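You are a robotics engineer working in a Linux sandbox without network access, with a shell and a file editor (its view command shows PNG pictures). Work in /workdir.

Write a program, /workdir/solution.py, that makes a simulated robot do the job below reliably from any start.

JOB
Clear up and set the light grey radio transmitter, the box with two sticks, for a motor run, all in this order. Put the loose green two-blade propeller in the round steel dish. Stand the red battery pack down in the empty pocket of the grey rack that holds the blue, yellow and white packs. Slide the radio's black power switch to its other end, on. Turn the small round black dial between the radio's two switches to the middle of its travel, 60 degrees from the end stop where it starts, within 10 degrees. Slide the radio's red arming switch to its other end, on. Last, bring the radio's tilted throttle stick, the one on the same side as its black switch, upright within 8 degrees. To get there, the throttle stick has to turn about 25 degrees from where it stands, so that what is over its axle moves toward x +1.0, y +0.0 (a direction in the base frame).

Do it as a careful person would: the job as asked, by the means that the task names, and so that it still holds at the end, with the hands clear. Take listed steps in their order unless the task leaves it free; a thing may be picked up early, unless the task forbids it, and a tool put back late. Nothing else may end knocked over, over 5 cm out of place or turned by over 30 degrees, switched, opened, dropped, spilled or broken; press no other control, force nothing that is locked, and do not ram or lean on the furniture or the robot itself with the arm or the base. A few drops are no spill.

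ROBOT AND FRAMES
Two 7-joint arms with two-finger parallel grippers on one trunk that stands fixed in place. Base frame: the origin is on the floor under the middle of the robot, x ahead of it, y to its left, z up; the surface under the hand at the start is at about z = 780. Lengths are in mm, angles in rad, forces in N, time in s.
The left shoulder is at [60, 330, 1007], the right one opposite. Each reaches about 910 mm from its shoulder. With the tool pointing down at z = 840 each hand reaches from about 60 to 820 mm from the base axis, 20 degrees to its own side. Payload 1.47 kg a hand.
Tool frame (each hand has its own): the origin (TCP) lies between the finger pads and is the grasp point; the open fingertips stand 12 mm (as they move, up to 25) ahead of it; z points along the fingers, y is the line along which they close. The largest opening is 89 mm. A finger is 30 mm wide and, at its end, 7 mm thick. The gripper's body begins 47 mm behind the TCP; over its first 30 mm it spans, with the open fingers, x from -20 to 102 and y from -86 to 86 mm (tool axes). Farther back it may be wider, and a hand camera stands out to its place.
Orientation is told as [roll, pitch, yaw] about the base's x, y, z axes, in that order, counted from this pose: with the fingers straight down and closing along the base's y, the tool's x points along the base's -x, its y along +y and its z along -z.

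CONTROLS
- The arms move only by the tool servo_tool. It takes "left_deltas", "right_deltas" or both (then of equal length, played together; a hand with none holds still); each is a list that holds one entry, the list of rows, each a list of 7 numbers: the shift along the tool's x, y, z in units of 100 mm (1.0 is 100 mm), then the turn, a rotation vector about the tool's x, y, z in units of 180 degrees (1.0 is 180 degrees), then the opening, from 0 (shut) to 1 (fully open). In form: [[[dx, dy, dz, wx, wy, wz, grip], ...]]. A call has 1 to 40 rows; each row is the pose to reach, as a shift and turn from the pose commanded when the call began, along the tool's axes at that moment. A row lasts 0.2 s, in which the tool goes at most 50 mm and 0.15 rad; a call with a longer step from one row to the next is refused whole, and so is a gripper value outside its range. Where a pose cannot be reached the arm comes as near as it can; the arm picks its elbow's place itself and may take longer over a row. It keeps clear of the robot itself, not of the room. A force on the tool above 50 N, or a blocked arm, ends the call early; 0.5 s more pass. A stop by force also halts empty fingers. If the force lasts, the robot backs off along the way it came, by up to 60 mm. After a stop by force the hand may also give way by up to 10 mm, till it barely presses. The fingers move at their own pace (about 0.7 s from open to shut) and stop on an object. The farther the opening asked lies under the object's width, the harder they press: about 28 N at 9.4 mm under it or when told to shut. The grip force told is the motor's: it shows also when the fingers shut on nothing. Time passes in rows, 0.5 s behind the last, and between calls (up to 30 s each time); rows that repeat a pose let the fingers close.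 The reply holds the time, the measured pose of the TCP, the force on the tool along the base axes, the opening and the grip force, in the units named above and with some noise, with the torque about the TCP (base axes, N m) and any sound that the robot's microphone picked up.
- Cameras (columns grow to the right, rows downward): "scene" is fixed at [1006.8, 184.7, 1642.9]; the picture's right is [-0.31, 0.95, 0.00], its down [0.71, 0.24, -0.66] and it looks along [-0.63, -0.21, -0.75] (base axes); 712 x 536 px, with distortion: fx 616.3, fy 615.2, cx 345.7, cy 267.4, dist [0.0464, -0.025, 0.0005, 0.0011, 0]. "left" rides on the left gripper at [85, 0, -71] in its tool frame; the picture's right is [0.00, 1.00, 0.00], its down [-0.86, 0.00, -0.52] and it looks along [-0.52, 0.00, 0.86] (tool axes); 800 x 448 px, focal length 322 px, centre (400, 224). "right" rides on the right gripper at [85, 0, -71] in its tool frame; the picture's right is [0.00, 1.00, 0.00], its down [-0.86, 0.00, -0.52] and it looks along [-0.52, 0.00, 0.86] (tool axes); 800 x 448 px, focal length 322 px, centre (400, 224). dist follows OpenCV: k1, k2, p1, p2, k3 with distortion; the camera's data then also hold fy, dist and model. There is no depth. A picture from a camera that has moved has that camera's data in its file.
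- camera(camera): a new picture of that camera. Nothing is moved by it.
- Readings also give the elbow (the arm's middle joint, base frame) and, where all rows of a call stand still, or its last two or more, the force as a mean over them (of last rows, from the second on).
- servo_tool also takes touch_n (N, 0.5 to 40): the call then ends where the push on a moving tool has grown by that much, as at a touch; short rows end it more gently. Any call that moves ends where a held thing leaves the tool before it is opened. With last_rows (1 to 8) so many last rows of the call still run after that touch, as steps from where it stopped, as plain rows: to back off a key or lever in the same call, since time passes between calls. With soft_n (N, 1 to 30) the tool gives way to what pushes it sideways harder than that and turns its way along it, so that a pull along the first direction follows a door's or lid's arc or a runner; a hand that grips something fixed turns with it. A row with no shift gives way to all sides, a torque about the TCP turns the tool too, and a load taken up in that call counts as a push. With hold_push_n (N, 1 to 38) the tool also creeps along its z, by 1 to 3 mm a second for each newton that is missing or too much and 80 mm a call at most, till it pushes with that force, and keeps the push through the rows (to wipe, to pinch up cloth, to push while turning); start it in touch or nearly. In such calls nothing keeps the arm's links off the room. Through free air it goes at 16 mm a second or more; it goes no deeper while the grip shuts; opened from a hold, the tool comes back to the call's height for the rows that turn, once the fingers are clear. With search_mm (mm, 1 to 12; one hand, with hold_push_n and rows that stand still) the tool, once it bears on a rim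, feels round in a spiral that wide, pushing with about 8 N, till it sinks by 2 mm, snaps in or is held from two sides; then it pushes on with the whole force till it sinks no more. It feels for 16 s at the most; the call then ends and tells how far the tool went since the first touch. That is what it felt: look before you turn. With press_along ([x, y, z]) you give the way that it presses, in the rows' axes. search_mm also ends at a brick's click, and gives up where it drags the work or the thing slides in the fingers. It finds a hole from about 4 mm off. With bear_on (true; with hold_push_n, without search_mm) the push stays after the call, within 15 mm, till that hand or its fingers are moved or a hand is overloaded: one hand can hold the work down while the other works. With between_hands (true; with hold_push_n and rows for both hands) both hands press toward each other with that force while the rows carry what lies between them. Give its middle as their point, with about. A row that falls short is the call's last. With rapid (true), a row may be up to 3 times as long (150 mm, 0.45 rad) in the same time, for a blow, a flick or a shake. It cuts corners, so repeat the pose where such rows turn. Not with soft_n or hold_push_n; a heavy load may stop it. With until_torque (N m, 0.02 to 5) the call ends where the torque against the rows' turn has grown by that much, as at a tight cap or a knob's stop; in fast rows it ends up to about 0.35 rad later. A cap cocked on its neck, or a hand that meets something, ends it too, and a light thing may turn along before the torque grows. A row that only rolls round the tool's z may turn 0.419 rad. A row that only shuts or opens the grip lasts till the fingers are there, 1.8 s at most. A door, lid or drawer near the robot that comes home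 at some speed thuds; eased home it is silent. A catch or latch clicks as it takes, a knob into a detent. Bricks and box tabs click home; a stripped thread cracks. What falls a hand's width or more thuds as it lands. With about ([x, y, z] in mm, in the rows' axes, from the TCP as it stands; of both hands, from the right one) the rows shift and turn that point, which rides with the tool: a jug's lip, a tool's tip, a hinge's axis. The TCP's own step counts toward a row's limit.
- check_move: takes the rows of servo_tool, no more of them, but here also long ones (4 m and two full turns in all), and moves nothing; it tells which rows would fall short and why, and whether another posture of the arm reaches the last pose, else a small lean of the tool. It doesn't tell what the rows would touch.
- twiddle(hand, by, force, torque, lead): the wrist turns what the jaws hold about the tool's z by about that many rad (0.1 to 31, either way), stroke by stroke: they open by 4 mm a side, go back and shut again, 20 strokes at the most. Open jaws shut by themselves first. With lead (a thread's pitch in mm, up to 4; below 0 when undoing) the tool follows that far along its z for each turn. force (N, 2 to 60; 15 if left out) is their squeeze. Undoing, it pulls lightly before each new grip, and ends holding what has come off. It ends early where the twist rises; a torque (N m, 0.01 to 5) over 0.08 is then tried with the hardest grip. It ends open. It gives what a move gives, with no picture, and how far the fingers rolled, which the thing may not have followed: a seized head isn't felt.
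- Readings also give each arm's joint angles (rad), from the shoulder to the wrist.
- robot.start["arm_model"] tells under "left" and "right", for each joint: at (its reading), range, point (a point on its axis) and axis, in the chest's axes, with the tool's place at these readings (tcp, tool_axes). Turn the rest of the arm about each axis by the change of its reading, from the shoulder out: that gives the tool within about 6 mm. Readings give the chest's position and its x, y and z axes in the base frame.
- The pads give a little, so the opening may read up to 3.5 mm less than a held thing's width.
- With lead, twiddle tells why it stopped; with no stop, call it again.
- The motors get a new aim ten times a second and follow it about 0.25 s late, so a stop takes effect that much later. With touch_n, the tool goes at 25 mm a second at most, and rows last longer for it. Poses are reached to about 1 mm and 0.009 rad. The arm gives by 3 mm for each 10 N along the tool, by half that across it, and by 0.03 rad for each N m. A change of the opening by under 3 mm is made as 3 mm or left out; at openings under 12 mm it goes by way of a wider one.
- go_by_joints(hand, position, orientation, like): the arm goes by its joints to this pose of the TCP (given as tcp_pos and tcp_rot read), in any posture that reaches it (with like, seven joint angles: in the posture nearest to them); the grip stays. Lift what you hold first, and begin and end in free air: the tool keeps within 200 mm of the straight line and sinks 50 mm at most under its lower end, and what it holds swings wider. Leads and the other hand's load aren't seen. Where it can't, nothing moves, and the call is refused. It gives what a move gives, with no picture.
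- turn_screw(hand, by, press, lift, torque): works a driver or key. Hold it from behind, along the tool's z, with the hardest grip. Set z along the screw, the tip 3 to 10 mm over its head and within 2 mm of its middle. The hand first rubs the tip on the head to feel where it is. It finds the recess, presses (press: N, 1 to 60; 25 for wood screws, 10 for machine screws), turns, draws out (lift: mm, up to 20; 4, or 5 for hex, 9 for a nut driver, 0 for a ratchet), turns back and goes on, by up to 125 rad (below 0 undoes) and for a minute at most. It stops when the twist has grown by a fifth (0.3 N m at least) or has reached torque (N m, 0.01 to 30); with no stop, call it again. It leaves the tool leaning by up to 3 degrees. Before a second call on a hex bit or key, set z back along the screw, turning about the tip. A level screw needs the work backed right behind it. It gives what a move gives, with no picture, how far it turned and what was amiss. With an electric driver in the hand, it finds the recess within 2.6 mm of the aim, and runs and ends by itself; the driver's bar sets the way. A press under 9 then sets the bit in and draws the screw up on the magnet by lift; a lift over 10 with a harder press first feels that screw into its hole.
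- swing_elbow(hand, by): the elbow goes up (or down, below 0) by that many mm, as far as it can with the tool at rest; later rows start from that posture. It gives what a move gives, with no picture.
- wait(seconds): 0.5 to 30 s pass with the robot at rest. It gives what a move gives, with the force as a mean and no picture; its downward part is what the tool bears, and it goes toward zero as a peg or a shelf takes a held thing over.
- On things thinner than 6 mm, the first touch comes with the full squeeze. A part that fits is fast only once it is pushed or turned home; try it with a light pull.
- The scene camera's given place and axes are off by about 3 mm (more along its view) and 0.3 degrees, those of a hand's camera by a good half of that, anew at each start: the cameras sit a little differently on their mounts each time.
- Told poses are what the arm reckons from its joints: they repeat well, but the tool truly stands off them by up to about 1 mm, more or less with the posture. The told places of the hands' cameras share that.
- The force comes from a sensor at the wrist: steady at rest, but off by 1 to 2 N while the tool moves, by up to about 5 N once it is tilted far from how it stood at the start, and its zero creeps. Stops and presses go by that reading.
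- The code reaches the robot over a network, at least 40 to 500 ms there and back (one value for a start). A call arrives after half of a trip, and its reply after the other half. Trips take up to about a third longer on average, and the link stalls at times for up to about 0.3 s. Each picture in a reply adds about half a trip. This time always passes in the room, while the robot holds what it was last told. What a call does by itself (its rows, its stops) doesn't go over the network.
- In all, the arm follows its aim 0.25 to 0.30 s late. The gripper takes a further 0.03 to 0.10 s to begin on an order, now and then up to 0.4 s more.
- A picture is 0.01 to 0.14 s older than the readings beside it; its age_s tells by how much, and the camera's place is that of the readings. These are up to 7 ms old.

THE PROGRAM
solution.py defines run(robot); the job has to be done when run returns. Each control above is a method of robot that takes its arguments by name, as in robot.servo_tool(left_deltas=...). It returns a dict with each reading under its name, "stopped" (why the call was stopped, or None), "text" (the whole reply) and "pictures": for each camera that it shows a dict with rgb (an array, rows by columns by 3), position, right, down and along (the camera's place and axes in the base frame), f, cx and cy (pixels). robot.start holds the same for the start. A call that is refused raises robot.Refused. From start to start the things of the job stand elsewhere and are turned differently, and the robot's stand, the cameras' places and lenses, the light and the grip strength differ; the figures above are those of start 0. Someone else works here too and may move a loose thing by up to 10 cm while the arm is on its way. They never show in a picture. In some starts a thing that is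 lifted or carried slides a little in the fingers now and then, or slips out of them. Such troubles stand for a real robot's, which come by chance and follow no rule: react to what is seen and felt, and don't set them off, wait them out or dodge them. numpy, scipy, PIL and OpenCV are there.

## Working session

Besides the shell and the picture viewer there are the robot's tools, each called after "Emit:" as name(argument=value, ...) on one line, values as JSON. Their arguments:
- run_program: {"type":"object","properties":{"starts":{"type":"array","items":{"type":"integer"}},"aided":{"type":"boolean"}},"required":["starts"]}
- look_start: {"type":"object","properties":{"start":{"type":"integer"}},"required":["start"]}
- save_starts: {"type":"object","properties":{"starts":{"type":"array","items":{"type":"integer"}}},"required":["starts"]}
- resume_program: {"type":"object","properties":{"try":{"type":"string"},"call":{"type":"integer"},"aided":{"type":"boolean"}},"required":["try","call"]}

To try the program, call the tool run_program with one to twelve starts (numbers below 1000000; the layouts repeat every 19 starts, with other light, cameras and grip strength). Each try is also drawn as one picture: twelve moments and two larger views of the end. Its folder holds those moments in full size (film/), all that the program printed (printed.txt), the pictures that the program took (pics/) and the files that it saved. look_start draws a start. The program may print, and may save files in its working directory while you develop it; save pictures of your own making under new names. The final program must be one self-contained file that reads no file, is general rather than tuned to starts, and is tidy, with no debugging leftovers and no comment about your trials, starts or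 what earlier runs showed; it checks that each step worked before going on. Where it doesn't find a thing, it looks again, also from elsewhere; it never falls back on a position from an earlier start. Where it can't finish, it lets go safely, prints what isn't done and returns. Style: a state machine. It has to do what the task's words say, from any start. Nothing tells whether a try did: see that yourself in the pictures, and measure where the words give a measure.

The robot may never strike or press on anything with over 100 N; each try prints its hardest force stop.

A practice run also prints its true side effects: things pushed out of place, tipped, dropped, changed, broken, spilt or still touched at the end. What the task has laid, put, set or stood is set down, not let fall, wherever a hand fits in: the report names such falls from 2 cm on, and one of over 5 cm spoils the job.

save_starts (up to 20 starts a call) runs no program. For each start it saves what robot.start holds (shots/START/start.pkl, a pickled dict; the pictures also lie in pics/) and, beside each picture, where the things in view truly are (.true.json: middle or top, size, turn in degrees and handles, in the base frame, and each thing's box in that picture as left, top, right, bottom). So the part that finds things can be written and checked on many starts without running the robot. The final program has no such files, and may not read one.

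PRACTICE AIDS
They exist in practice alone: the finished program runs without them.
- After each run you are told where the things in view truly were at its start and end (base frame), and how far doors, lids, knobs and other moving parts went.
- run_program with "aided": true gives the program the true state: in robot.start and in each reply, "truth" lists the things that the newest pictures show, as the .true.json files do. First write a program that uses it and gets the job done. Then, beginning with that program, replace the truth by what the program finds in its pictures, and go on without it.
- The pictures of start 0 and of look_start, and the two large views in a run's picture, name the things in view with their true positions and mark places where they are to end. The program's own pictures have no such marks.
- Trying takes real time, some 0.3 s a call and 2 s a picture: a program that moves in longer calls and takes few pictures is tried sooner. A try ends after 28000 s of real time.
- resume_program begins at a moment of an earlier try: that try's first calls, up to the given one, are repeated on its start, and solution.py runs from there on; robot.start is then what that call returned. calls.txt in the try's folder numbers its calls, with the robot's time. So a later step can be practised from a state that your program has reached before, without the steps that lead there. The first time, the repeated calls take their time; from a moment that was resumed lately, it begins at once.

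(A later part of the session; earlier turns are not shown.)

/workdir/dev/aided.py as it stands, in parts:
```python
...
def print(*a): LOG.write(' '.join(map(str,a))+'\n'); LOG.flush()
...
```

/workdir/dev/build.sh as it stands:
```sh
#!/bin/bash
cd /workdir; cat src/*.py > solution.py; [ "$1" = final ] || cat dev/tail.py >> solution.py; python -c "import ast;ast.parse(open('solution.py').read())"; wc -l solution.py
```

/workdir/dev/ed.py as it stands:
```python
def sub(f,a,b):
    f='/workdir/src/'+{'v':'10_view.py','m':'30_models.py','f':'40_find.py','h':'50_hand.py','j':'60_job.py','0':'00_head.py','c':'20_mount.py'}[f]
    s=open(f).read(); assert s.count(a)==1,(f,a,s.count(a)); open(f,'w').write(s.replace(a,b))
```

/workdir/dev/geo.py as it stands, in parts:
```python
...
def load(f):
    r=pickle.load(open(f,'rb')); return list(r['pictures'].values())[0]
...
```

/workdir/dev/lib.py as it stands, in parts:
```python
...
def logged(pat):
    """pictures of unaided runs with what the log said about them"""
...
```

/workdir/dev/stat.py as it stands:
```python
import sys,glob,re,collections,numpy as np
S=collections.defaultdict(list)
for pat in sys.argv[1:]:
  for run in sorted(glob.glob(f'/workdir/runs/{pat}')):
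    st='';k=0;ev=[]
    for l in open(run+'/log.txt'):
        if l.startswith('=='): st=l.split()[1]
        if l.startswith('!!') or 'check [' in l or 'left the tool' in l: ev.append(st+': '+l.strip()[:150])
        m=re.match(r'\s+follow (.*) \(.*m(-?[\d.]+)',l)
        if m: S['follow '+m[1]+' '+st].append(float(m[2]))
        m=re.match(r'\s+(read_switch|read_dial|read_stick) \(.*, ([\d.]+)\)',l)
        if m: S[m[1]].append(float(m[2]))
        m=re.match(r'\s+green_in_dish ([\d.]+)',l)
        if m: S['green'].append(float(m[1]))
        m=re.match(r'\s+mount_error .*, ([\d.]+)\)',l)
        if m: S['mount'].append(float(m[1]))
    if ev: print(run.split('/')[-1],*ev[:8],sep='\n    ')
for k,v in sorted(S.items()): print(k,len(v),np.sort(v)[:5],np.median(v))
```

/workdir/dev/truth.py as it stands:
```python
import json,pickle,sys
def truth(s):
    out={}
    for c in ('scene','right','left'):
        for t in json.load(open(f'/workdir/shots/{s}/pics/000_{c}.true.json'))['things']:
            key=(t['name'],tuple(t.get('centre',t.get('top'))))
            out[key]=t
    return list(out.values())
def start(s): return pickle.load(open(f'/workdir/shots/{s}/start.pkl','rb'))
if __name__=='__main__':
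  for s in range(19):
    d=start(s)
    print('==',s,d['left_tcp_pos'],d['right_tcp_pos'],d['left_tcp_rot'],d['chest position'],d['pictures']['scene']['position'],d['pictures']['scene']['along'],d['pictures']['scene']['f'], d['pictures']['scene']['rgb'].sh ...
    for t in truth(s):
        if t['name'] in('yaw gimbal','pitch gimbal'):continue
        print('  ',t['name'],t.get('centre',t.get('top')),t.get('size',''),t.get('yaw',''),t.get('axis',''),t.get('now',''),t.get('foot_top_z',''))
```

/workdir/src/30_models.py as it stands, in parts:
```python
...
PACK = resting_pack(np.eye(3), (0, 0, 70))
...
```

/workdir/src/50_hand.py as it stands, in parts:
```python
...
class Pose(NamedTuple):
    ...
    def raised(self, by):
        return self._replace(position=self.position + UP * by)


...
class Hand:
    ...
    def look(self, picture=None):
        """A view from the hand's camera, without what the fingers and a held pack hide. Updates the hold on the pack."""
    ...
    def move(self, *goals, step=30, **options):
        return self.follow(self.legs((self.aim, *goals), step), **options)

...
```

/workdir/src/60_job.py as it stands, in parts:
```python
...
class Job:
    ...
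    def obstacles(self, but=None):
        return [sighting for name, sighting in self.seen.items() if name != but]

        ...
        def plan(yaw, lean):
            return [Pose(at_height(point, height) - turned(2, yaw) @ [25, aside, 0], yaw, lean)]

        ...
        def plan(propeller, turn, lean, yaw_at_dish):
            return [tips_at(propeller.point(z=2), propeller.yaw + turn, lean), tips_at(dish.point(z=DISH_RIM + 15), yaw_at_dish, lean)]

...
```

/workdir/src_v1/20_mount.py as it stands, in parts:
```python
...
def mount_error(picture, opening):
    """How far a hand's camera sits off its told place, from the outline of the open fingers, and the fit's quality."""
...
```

Emit:
run_program(starts=[1,2,7])

```text
start 1: the program ran to its end; ended at 243 s after 147 calls; force stops 0; side effects: none; picture: runs/010_start1/film.png
truly, at the start (base frame, mm): two-blade test propeller middle [371.0, -449.0, 786.0], turned 35.0 degrees; dish top [535.0, -550.0, 794.0], turned -90.0 degrees; flight pack middle [356.0, 162.0, 816.0], turned 10.0 degrees; first rack pocket top [642.0, 174.0, 786.0], turned 158.0 degrees; radio power switch middle [590.0, -30.0, 828.0], slid to 0.0 (shut 0.0, open 12.0); model dial middle [580.0, -90.0, 830.0], turned to -60.0 degrees (shut -60.0, open 60.0); arming switch middle [590.0, -138.0, 828.0], slid to 0.0 (shut 0.0, open 12.0); throttle stick middle [521.0, -38.0, 846.0], turned to -25.0 degrees (shut -25.0, open 25.0); roll stick middle [534.0, -142.0, 849.0], turned to 0.0 degrees (shut -25.0, open 25.0); yaw gimbal middle [534.0, -38.0, 818.0], turned to 0.0 degrees (shut -25.0, open 25.0); pitch gimbal middle [534.0, -142.0, 818.0], turned to -0.0 degrees (shut -25.0, open 25.0); flight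 pack middle [476.0, 242.0, 822.0], turned 158.0 degrees; flight pack middle [531.0, 219.0, 822.0], turned 158.0 degrees; radio transmitter middle [583.0, -90.0, 804.0], turned -90.0 degrees; flight pack middle [587.0, 197.0, 822.0], turned 158.0 degrees; cell checker middle [550.0, -350.0, 794.0], turned -90.0 degrees
truly, at the end (base frame, mm): two-blade test propeller middle [531.0, -551.0, 800.0], turned 33.0 degrees; dish top [535.0, -550.0, 794.0], turned -90.0 degrees; flight pack middle [644.0, 174.0, 822.0], turned 157.0 degrees; first rack pocket top [642.0, 174.0, 786.0], turned 158.0 degrees; radio power switch middle [590.0, -41.0, 828.0], slid to 12.0 (shut 0.0, open 12.0); model dial middle [580.0, -89.0, 830.0], turned to 0.2 degrees (shut -60.0, open 60.0); arming switch middle [590.0, -149.0, 828.0], slid to 12.0 (shut 0.0, open 12.0); throttle stick middle [534.0, -37.0, 849.0], turned to 0.3 degrees (shut -25.0, open 25.0); alcohol spray bottle trigger middle [260.0, -569.0, 960.0], turned to -0.0 degrees (shut 0.0, open 20.0); flight pack middle [476.0, 242.0, 822.0], turned 158.0 degrees; flight pack middle [531.0, 219.0, 822.0], turned 158.0 degrees; alcohol spray bottle middle [260.0, -600.0, 892.0], turned -90.0 degrees; roll stick middle [534.0, -142.0, 849.0], turned to 0.0 degrees (shut -25.0, open 25.0); cell checker middle [550.0, -350.0, 794.0], turned -90.0 degrees; pitch gimbal middle [534.0, -142.0, 818.0], turned to 0.0 degrees (shut -25.0, open 25.0); flight pack middle [587.0, 197.0, 822.0], turned 158.0 degrees
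truly, parts that move: radio power switch slides from 0 (shut) to 12 (open) mm: 0 at the start, 0 to 12 on the way, 12 at the end; model dial turns from -60 (shut) to 60 (open) degrees: -60 at the start, -60 to 0.4 on the way, 0.2 at the end; arming switch slides from 0 (shut) to 12 (open) mm: 0 at the start, 0 to 12 on the way, 12 at the end; throttle stick turns from -25 (shut) to 25 (open) degrees: -25 at the start, -25 to 0.3 on the way, 0.3 at the end; roll stick turns from -25 (shut) to 25 (open) degrees: 0 at the start, 0 to 0 on the way, 0 at the end; yaw gimbal turns from -25 (shut) to 25 (open) degrees: 0 at the start, -0.3 to 0 on the way, -0.3 at the end; pitch gimbal turns from -25 (shut) to 25 (open) degrees: -0 at the start, -0 to -0 on the way, 0 at the end; alcohol spray bottle trigger turns from 0 (shut) to 20 (open) degrees: -0 at the start, -0 to -0 on the way, -0 at the end
All steps are done.

start 2: the program ran to its end; ended at 234 s after 147 calls; force stops 0; side effects: none; picture: runs/010_start2/film.png
truly, at the start (base frame, mm): two-blade test propeller middle [311.0, -177.0, 786.0], turned -3.0 degrees; dish top [585.0, -550.0, 794.0], turned -90.0 degrees; flight pack middle [388.0, 56.0, 816.0], turned -176.0 degrees; first rack pocket top [539.0, 365.0, 786.0], turned -14.0 degrees; radio power switch middle [640.0, -30.0, 828.0], slid to 0.0 (shut 0.0, open 12.0); model dial middle [630.0, -90.0, 830.0], turned to -60.0 degrees (shut -60.0, open 60.0); arming switch middle [640.0, -138.0, 828.0], slid to 0.0 (shut 0.0, open 12.0); throttle stick middle [571.0, -38.0, 846.0], turned to -25.0 degrees (shut -25.0, open 25.0); roll stick middle [584.0, -142.0, 849.0], turned to 0.0 degrees (shut -25.0, open 25.0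); pitch gimbal middle [584.0, -142.0, 818.0], turned to -0.0 degrees (shut -25.0, open 25.0); alcohol spray bottle trigger middle [310.0, -569.0, 960.0], turned to -0.0 degrees (shut 0.0, open 20.0); yaw gimbal middle [584.0, -38.0, 818.0], turned to 0.0 degrees (shut -25.0, open 25.0); radio transmitter middle [633.0, -90.0, 804.0], turned -90.0 degrees; flight pack middle [597.0, 350.0, 822.0], turned -14.0 degrees; cell checker middle [600.0, -350.0, 794.0], turned -90.0 degrees
truly, at the end (base frame, mm): two-blade test propeller middle [586.0, -551.0, 800.0], turned -64.0 degrees; dish top [585.0, -550.0, 794.0], turned -90.0 degrees; flight pack middle [539.0, 365.0, 822.0], turned -14.0 degrees; first rack pocket top [539.0, 365.0, 786.0], turned -14.0 degrees; radio power switch middle [640.0, -42.0, 828.0], slid to 12.0 (shut 0.0, open 12.0); model dial middle [630.0, -90.0, 830.0], turned to 0.1 degrees (shut -60.0, open 60.0); arming switch middle [640.0, -150.0, 828.0], slid to 12.0 (shut 0.0, open 12.0); throttle stick middle [586.0, -38.0, 849.0], turned to 3.2 degrees (shut -25.0, open 25.0); alcohol spray bottle trigger middle [310.0, -569.0, 960.0], turned to -0.0 degrees (shut 0.0, open 20.0); alcohol spray bottle middle [310.0, -600.0, 892.0], turned -90.0 degrees; flight pack middle [597.0, 350.0, 822.0], turned -14.0 degrees; roll stick middle [584.0, -142.0, 849.0], turned to -0.0 degrees (shut -25.0, open 25.0); cell checker middle [600.0, -350.0, 794.0], turned -90.0 degrees; sponge middle [435.0, -590.0, 796.0]; pitch gimbal middle [584.0, -142.0, 818.0], turned to 0.0 degrees (shut -25.0, open 25.0); battery rack middle [626.0, 343.0, 794.0], turned -14.0 degrees
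truly, parts that move: radio power switch slides from 0 (shut) to 12 (open) mm: 0 at the start, 0 to 12 on the way, 12 at the end; model dial turns from -60 (shut) to 60 (open) degrees: -60 at the start, -60 to 0.2 on the way, 0.1 at the end; arming switch slides from 0 (shut) to 12 (open) mm: 0 at the start, 0 to 12 on the way, 12 at the end; throttle stick turns from -25 (shut) to 25 (open) degrees: -25 at the start, -25 to 3.2 on the way, 3.2 at the end; roll stick turns from -25 (shut) to 25 (open) degrees: 0 at the start, -0.1 to 0 on the way, -0 at the end; pitch gimbal turns from -25 (shut) to 25 (open) degrees: -0 at the start, -0 to -0 on the way, 0 at the end; alcohol spray bottle trigger turns from 0 (shut) to 20 (open) degrees: -0 at the start, -0 to -0 on the way, -0 at the end; yaw gimbal turns from -25 (shut) to 25 (open) degrees: 0 at the start, -0.1 to 0.4 on the way, 0.4 at the end
All steps are done.

start 7: the program ran to its end; ended at 253 s after 161 calls; force stops 0; side effects: none; picture: runs/010_start7/film.png
truly, at the start (base frame, mm): two-blade test propeller middle [307.0, -237.0, 786.0], turned 148.0 degrees; dish top [585.0, -500.0, 794.0], turned -90.0 degrees; flight pack middle [366.0, 351.0, 816.0], turned 48.0 degrees; first rack pocket top [506.0, 210.0, 786.0], turned 35.0 degrees; radio power switch middle [640.0, 20.0, 828.0], slid to 0.0 (shut 0.0, open 12.0); model dial middle [630.0, -40.0, 830.0], turned to -60.0 degrees (shut -60.0, open 60.0); arming switch middle [640.0, -88.0, 828.0], slid to 0.0 (shut 0.0, open 12.0); throttle stick middle [571.0, 12.0, 846.0], turned to -25.0 degrees (shut -25.0, open 25.0); alcohol spray bottle trigger middle [310.0, -519.0, 960.0], turned to -0.0 degrees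 (shut 0.0, open 20.0); roll stick middle [584.0, -92.0, 849.0], turned to 0.0 degrees (shut -25.0, open 25.0); pitch gimbal middle [584.0, -92.0, 818.0], turned to -0.0 degrees (shut -25.0, open 25.0); flight pack middle [555.0, 245.0, 822.0], turned 35.0 degrees; cell checker middle [600.0, -300.0, 794.0], turned -90.0 degrees; alcohol spray bottle middle [310.0, -550.0, 892.0], turned -90.0 degrees; yaw gimbal middle [584.0, 12.0, 818.0], turned to 0.0 degrees (shut -25.0, open 25.0); radio transmitter middle [633.0, -40.0, 804.0], turned -90.0 degrees
truly, at the end (base frame, mm): two-blade test propeller middle [585.0, -499.0, 800.0], turned 116.0 degrees; dish top [585.0, -500.0, 794.0], turned -90.0 degrees; flight pack middle [506.0, 211.0, 822.0], turned 35.0 degrees; radio power switch middle [640.0, 8.0, 828.0], slid to 12.0 (shut 0.0, open 12.0); model dial middle [630.0, -40.0, 830.0], turned to -0.3 degrees (shut -60.0, open 60.0); arming switch middle [640.0, -100.0, 828.0], slid to 11.9 (shut 0.0, open 12.0); throttle stick middle [585.0, 12.0, 849.0], turned to 0.1 degrees (shut -25.0, open 25.0); alcohol spray bottle trigger middle [310.0, -519.0, 960.0], turned to -0.0 degrees (shut 0.0, open 20.0); alcohol spray bottle middle [310.0, -550.0, 892.0], turned -90.0 degrees; flight pack middle [555.0, 245.0, 822.0], turned 35.0 degrees; sponge middle [435.0, -540.0, 796.0]; flight pack middle [603.0, 279.0, 822.0], turned 35.0 degrees; battery rack middle [579.0, 262.0, 794.0], turned 35.0 degrees; cell checker middle [600.0, -300.0, 794.0], turned -90.0 degrees; flight pack middle [652.0, 314.0, 822.0], turned 35.0 degrees; roll stick middle [584.0, -92.0, 849.0], turned to -0.0 degrees (shut -25.0, open 25.0)
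truly, parts that move: radio power switch slides from 0 (shut) to 12 (open) mm: 0 at the start, 0 to 12 on the way, 12 at the end; model dial turns from -60 (shut) to 60 (open) degrees: -60 at the start, -60 to -0.3 on the way, -0.3 at the end; arming switch slides from 0 (shut) to 12 (open) mm: 0 at the start, 0 to 11.9 on the way, 11.9 at the end; throttle stick turns from -25 (shut) to 25 (open) degrees: -25 at the start, -25 to 0.1 on the way, 0.1 at the end; alcohol spray bottle trigger turns from 0 (shut) to 20 (open) degrees: -0 at the start, -0 to -0 on the way, -0 at the end; roll stick turns from -25 (shut) to 25 (open) degrees: 0 at the start, 0 to 0 on the way, -0 at the end; pitch gimbal turns from -25 (shut) to 25 (open) degrees: -0 at the start, -0 to -0 on the way, 0 at the end; yaw gimbal turns from -25 (shut) to 25 (open) degrees: 0 at the start, 0 to 0.4 on the way, 0.4 at the end
STAND_PACK_UP: stopped in row 5 (left hand): the held thing left the tool; the commanded pose is now the measured one
All steps are done.
```

```bash
cd /workdir && python dev/stat.py '010*'; grep -h -B2 -A3 "read_hold" runs/010_start*/log.txt | grep -A5 -B3 stand -i | head -0; for s in 1 2 7; do sed -n '/== STAND_PACK_UP/,/== TAKE_PACK/p' runs/010_start$s/log.txt | cut -c1-130; done; sed -n '/== RAISE/,$p' runs/010_start2/log.txt | cut -c1-130
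```

```text
010_start7
    STAND_PACK_UP: l 23 [349.6 204.  857. ] y30 l35 top 861 err [ 81.9 125.3 -10.4] F [ 0.1  0.1 -0.1] w 0.0 c 69 ['stopped in row 5 (left hand): the held thing left the
    STAND_PACK_UP: !!  Setback stopped in row 5 (left hand): the held thing left the tool; the commanded pose is now the measured one
follow green propeller TAKE_PROPELLER 6 [0.77 0.78 0.78 0.79 0.8 ] 0.785
follow rack CHECK_RACK 6 [0.66 0.75 0.76 0.84 0.84] 0.8
follow rack SEAT_PACK 3 [0.68 0.72 0.79] 0.72
follow radio CHECK_RADIO 15 [0.78 0.78 0.78 0.78 0.78] 0.79
follow radio RAISE_THROTTLE 6 [0.75 0.76 0.76 0.77 0.78] 0.765
follow radio SWITCH_ARMING 6 [0.71 0.73 0.73 0.74 0.76] 0.735
follow radio SWITCH_POWER 6 [0.69 0.7  0.7  0.74 0.75] 0.72
follow radio TURN_DIAL 6 [0.69 0.69 0.74 0.75 0.76] 0.745
follow red pack CHECK_RACK 6 [0.08 0.1  0.19 0.83 0.85] 0.51
follow red pack TAKE_PACK 12 [0.82 0.86 0.87 0.88 0.89] 0.9
follow red pack(label) TAKE_LYING_PACK 2 [0.83 0.88] 0.855
follow red pack(side) TAKE_LYING_PACK 6 [0.77 0.77 0.78 0.8  0.8 ] 0.79
follow steel dish LAY_PROPELLER 3 [0.6  0.61 0.61] 0.61
green 3 [718.75 731.25 737.5 ] 731.25
mount 6 [0.86 0.89 0.89 0.93 0.99] 0.91
read_dial 15 [0.85 0.86 0.88 0.88 0.88] 0.9
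read_stick 15 [0.73 0.75 0.81 0.81 0.82] 0.83
read_switch 30 [0.89 0.9  0.9  0.9  0.9 ] 0.915
== STAND_PACK_UP t 108.0
   l 23 [402. 360. 857.] y-180 l35 top 861 err [ 0.   0.3 -0.3] F [-1.3  0.3 -1.7] w 32.8 c 68 
    pic 20 left
      read_hold [-7.45 19.86  0.81]
   l 2 [409.5 360.  849.3] y-180 l46 top 853 err [-0.7  0.1 -0.1] F [-1.6 -0.1 -1.7] w 32.8 c 70 
   l 5 [409.5 360.  832.3] y-180 l46 top 846 err [ 0.2 -0.4 -0.1] F [-1.5 -0.1 -1.6] w 32.8 c 71 
   l 10 [409.5 360.  818.3] y-180 l46 top 831 err [ 0.7 -0.1  7.8] F [-1.7  0.1  0.5] w 32.8 c 72 ['stopped in row 7 (left hand): 
   l 3 [409.5 360.  826.1] y-180 l46 top 826 err [ 0.7 -0.1  0. ] F [-1.5  0.1 -0.1] w 66.4 c 73 
   l 3 [409.5 360.  906.1] y-180 l46 top 906 err [-0.1  0.4 -0.2] F [-1.8  0.2 -0.2] w 66.4 c 74 
== TAKE_PACK t 123.4
== STAND_PACK_UP t 103.3
   l 25 [349.6 324.  857. ] y30 l35 top 861 err [-0.3  0.1 -0.1] F [-0.2 -0.2 -1.9] w 38.0 c 68 
    pic 20 left
      read_hold [-9.23 16.08  0.71]
   l 1 [344.8 321.2 847.1] y30 l41 top 847 err [-0.  -0.5 -0.3] F [ 0.3  0.  -1.4] w 38.0 c 70 
   l 5 [344.8 321.2 830.1] y30 l41 top 844 err [0.2 0.2 0.5] F [ 0.4 -0.3 -1.3] w 38.0 c 71 
   l 10 [344.8 321.2 816.1] y30 l41 top 829 err [0.7 0.4 6.4] F [-0.8 -0.2  0.2] w 38.0 c 72 ['stopped in row 8 (left hand): the f
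   l 3 [344.8 321.2 822.5] y30 l41 top 822 err [-0.  -0.1  0. ] F [ 0.   0.1 -0.1] w 66.3 c 73 
   l 3 [344.8 321.2 902.5] y30 l41 top 902 err [-0.1 -0.1  0.2] F [ 0.1 -0.3  0. ] w 66.3 c 74 
== TAKE_PACK t 119.0
== STAND_PACK_UP t 107.8
   l 23 [349.6 204.  857. ] y30 l35 top 861 err [ 81.9 125.3 -10.4] F [ 0.1  0.1 -0.1] w 0.0 c 69 ['stopped in row 5 (left hand): 
!!  Setback stopped in row 5 (left hand): the held thing left the tool; the commanded pose is now the measured one
   l 5 [431.5 329.3 910. ] y49 l-36 top 910 err [0.1 0.3 0.4] F [-0.1  0.   0. ] w 0.0 c 70 
== STAND_PACK_UP t 111.4
== TAKE_PACK t 111.4
== STAND_PACK_UP t 127.1
   l 16 [414.  349.6 857. ] y60 l35 top 857 err [-0.1 -0.2  0.1] F [ 0.3 -0.1 -1.5] w 38.0 c 83 
    pic 23 left
      read_hold [-9.24 14.93  0.69]
   l 1 [411.7 345.6 846.7] y60 l39 top 847 err [ 0.5 -0.  -0. ] F [-0.1 -0.1 -1.2] w 38.0 c 85 
   l 5 [411.7 345.6 829.7] y60 l39 top 843 err [-0.5 -0.2 -0.1] F [-0.1 -0.1 -1.4] w 38.0 c 86 
   l 10 [411.7 345.6 815.7] y60 l39 top 828 err [ 0.1 -0.   6.7] F [-0.2 -0.4  0.4] w 38.0 c 87 ['stopped in row 7 (left hand): th
   l 3 [411.7 345.6 822.4] y60 l39 top 822 err [ 0.1 -0.   0. ] F [-0.3 -0.2  0.6] w 66.4 c 88 
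   l 3 [411.7 345.6 902.4] y60 l39 top 902 err [-0.1 -0.3 -0.2] F [ 0.1 -0.2  0.3] w 66.4 c 89 
== TAKE_PACK t 140.9
== RAISE_THROTTLE t 213.8
   r 8 [538.2 -38.9 908. ] y-0 l0 top 970 err [ 0.2 -0.5  0.2] F [0.2 0.1 0.1] w 0.0 c 137 
    pic 36 right
      follow radio (632.8,-91.6,-0.3) m0.75
   r 1 [538.4 -39.  908. ] y-0 l0 top 908 err [ 0.1 -0.4  0.3] F [ 0.2  0.2 -0.1] w 0.0 c 139 
   r 9 [538.4 -39.  873. ] y-0 l0 top 904 err [-0.1  0.1 -0.7] F [0.2 0.2 0.2] w 0.0 c 140 
    pic 37 right
      follow radio (632.8,-92.0,-0.7) m0.76
   r 20 [557.8 -39.1 873. ] y-0 l0 top 873 err [ 0.8  0.3 -0.1] F [ 0.4  0.6 -0.3] w 0.0 c 142 
== CHECK_RADIO t 226.4
   r 3 [557.8 -39.1 910. ] y-0 l0 top 910 err [-0.7  0.   0.3] F [0.4 0.2 0.1] w 0.0 c 144 
   r 5 [627.9 -82.  970. ] y-1 l0 top 970 err [-0.   0.6  0.1] F [ 0.4 -0.1 -0.1] w 88.7 c 145 
    pic 38 right
      follow radio (632.7,-91.1,-0.3) m0.78
      read_switch (47.5, 0.91)
      read_dial (-0.01, 0.9)
      read_switch (-59.5, 0.92)
      read_stick (0.03, 0.75)
   r 13 [ 330.2 -329.9 1100. ] y-34 l0 top 1100 err [-0.4  0.2  0.7] F [0.2 0.3 0.2] w 88.7 c 147 
```

```bash
cd /workdir && cat > dev/raderr.py <<'EOF'
import sys,glob,re,numpy as np,collections
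sys.path.insert(0,'/workdir/dev')
from truth import truth
for pat in sys.argv[1:]:
  for run in sorted(glob.glob(f'/workdir/runs/{pat}')):
    s=int(run.split('start')[-1])%19
    t=[x for x in truth(s) if x['name']=='model dial'][0]; c=np.array(t.get('centre',t.get('top'))[:2]); E=collections.defaultdict(list); side='';mt={}
    for l in open(run+'/log.txt'):
        if l.startswith('=='): st=l.split()[1]
        m=re.match(r'\s+pic \d+ (\w+)',l)
        if m: side=m[1]
        m=re.match(r'\s+mount_error \((.*), ',l)
        if m: mt[side]=m[1]
        m=re.match(r'\s+follow radio \((.*),(.*),(.*)\)',l)
        if m: E[st].append(np.array([float(m[1]),float(m[2])])-c); rs=side
    if E: print(run.split('/')[-1].ljust(13),rs[0],mt[rs].ljust(22),*[k[-5:]+' '+' '.join('%+.1f,%+.1f'%tuple(e) for e in v[:2 if k!='CHECK_RADIO' else 1]) for k,v in E.items() if k[-5:] in ('RADIO','POWER','OTTLE')],sep=' | ')
EOF
python dev/raderr.py '00[678]*' '010*'
```

```text
006_start0    | r | [-0.29 -1.1  -1.86]    | RADIO +0.2,+0.1 | POWER +0.1,+1.0 -0.6,+0.9 | OTTLE +0.5,+0.1 +0.7,-0.4
006_start5    | l | [ 0.53 -0.78  0.98]    | RADIO +0.7,+0.1 | POWER +0.7,+0.4 +0.4,+0.2 | OTTLE +0.7,-0.4 +1.3,-1.8
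007_start12   | r | [-0.03  0.62  1.24]    | RADIO -0.1,+0.0 | POWER +1.6,+1.3 +0.9,+0.4 | OTTLE +0.8,-0.1 +1.0,-1.0
007_start14   | r | [1.69 0.72 0.06]       | RADIO +0.1,-0.6 | POWER +0.0,+0.4 -2.0,-0.2 | OTTLE +0.4,-0.4 +0.5,-0.8
007_start15   | r | [0.93 0.81 0.81]       | RADIO -0.2,-0.1 | POWER -0.3,+1.0 -2.3,-0.5 | OTTLE -0.3,+0.0 -0.2,+0.2
007_start16   | r | [-1.44 -0.66  0.03]    | RADIO -0.2,+0.5 | POWER -0.8,+0.5 -0.7,+0.1 | OTTLE -0.1,-0.4 +0.3,-0.6
007_start18   | r | [1.25 0.56 1.26]       | RADIO -2.0,+0.3 | POWER -1.7,+0.5 -3.4,-0.1 | OTTLE -2.0,-0.1 -2.1,-0.6
007_start3    | r | [ 0.88 -1.24 -4.16]    | RADIO -0.1,+0.7 | POWER +0.2,+1.2 -2.8,-0.4 | OTTLE +0.1,+0.1 +0.6,-0.6
008_start4    | r | [-0.12  0.03  0.04]    | RADIO +0.2,-0.1 | POWER +0.3,+0.1 -0.2,-0.3 | OTTLE +0.3,-0.7 +0.6,-0.6
008_start6    | r | [0.12 0.69 4.45]       | RADIO +0.6,-1.0 | POWER +0.5,+0.1 -0.7,+0.1 | OTTLE +0.9,-1.5 +1.1,-0.9
010_start1    | l | [1.71 0.63 2.44]       | RADIO +0.2,+0.7 | POWER -0.2,+1.2 -1.5,+1.4 | OTTLE -0.2,+0.4 -0.5,-0.1
010_start2    | r | [-0.8  -1.83  1.83]    | RADIO +2.6,-1.8 | POWER +2.2,-1.1 +1.6,-1.4 | OTTLE +2.8,-1.6 +2.8,-2.0
010_start7    | l | [0.05 0.21 1.81]       | RADIO -0.1,-0.3 | POWER +0.0,+0.7 -0.9,+0.4 | OTTLE +0.6,-0.7 +0.5,-1.1
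```

```bash
cd /workdir/dev && cat > t8.py <<'EOF'
from lib import *
for pat in ('010_start2','007_start18','007_start3','006_start5'):
    R={'left':[],'right':[]}
    d=pickle.load(open(f'/workdir/runs/{pat}/00_start.pkl','rb'))
    for s in R: R[s].append(np.r_[mount_error(d['pictures'][s],d[s+'_grip_width'])])
    for v in logged(pat):
        if v.side!='scene' and v.width>85: R[v.side].append(np.r_[mount_error(v.d['pictures'][v.side],v.width)])
    for s in R:
        a=np.array(R[s]); print(pat,s,len(a),'second',a[1].round(2),'median',np.median(a,0).round(2),'std',a.std(0).round(2))
EOF
python t8.py; grep -h "search radio\|follow radio" ../runs/010_start2/log.txt | head -8;  grep -h "follow red pack \|follow rack\|follow green" ../runs/010_start2/log.txt
```

```text
010_start2 left 7 second [-0.04  0.03  2.88  0.89] median [-0.02 -0.02  2.87  0.92] std [0.01 0.04 0.09 0.04]
010_start2 right 11 second [-0.8  -1.83  1.83  1.  ] median [-0.82 -1.83  1.83  0.93] std [0.02 0.02 0.03 0.04]
007_start18 left 5 second [ 1.68  0.27 -0.03  0.9 ] median [ 1.71  0.27 -0.02  0.96] std [0.02 0.03 0.06 0.04]
007_start18 right 11 second [1.25 0.56 1.26 0.93] median [1.2  0.6  1.26 0.93] std [0.03 0.06 0.24 0.06]
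007_start3 left 8 second [ 0.87  1.01 -2.75  0.98] median [ 0.88  0.98 -2.75  0.92] std [0.01 0.04 0.13 0.06]
007_start3 right 8 second [ 0.88 -1.24 -4.16  0.93] median [ 0.87 -1.22 -4.12  0.92] std [0.04 0.03 0.13 0.04]
006_start5 left 10 second [ 0.53 -0.78  0.98  0.92] median [ 0.56 -0.8   1.04  0.91] std [0.02 0.07 0.05 0.05]
006_start5 right 6 second [1.03 0.86 0.21 0.98] median [1.01 0.87 0.26 0.99] std [0.02 0.01 0.1  0.02]
      search radio (633.0,-87.0,-0.1) m0.78
      search radio (99.0,393.9,238.6) m0.51
      search radio (633.2,-90.4,-0.2) m0.81
      follow radio (632.6,-91.8,-0.2) m0.78
      follow radio (632.2,-91.1,0.2) m0.75
      follow radio (631.6,-91.4,-0.2) m0.70
      follow radio (632.7,-91.4,-0.2) m0.78
      follow radio (632.1,-91.8,-0.3) m0.75
      follow green propeller (310.4,-176.1,175.1) m0.86
      follow green propeller (308.4,-176.2,175.1) m0.80
      follow red pack (387.9,56.7,4.2) m0.92
      follow red pack (386.9,56.1,3.9) m0.89
      follow rack (538.4,365.1,346.2) m0.84
      follow red pack (549.4,353.1,347.7) m0.08
      follow red pack (360.5,331.3,30.4) m0.91
      follow red pack (359.8,330.7,30.2) m0.87
      follow rack (537.6,364.9,346.2) m0.79
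      follow rack (537.8,365.1,346.3) m0.75
      follow red pack (538.8,366.0,346.1) m0.83
```

```bash
cd /workdir && python - <<'EOF'
import sys; sys.path.insert(0,'dev')
from ed import sub
sub('j','''.raised(35), self.obstacles(PACK.name), lowest=30)
            if thing is PACK:
                hand.look()
                hand.move(plan(place, yaw)[0].raised(25))
''','''.raised(30), self.obstacles(PACK.name), lowest=30)
''')
EOF
rm -rf src_v2; cp -r src src_v2; dev/build.sh
```

```text
1278 solution.py
```

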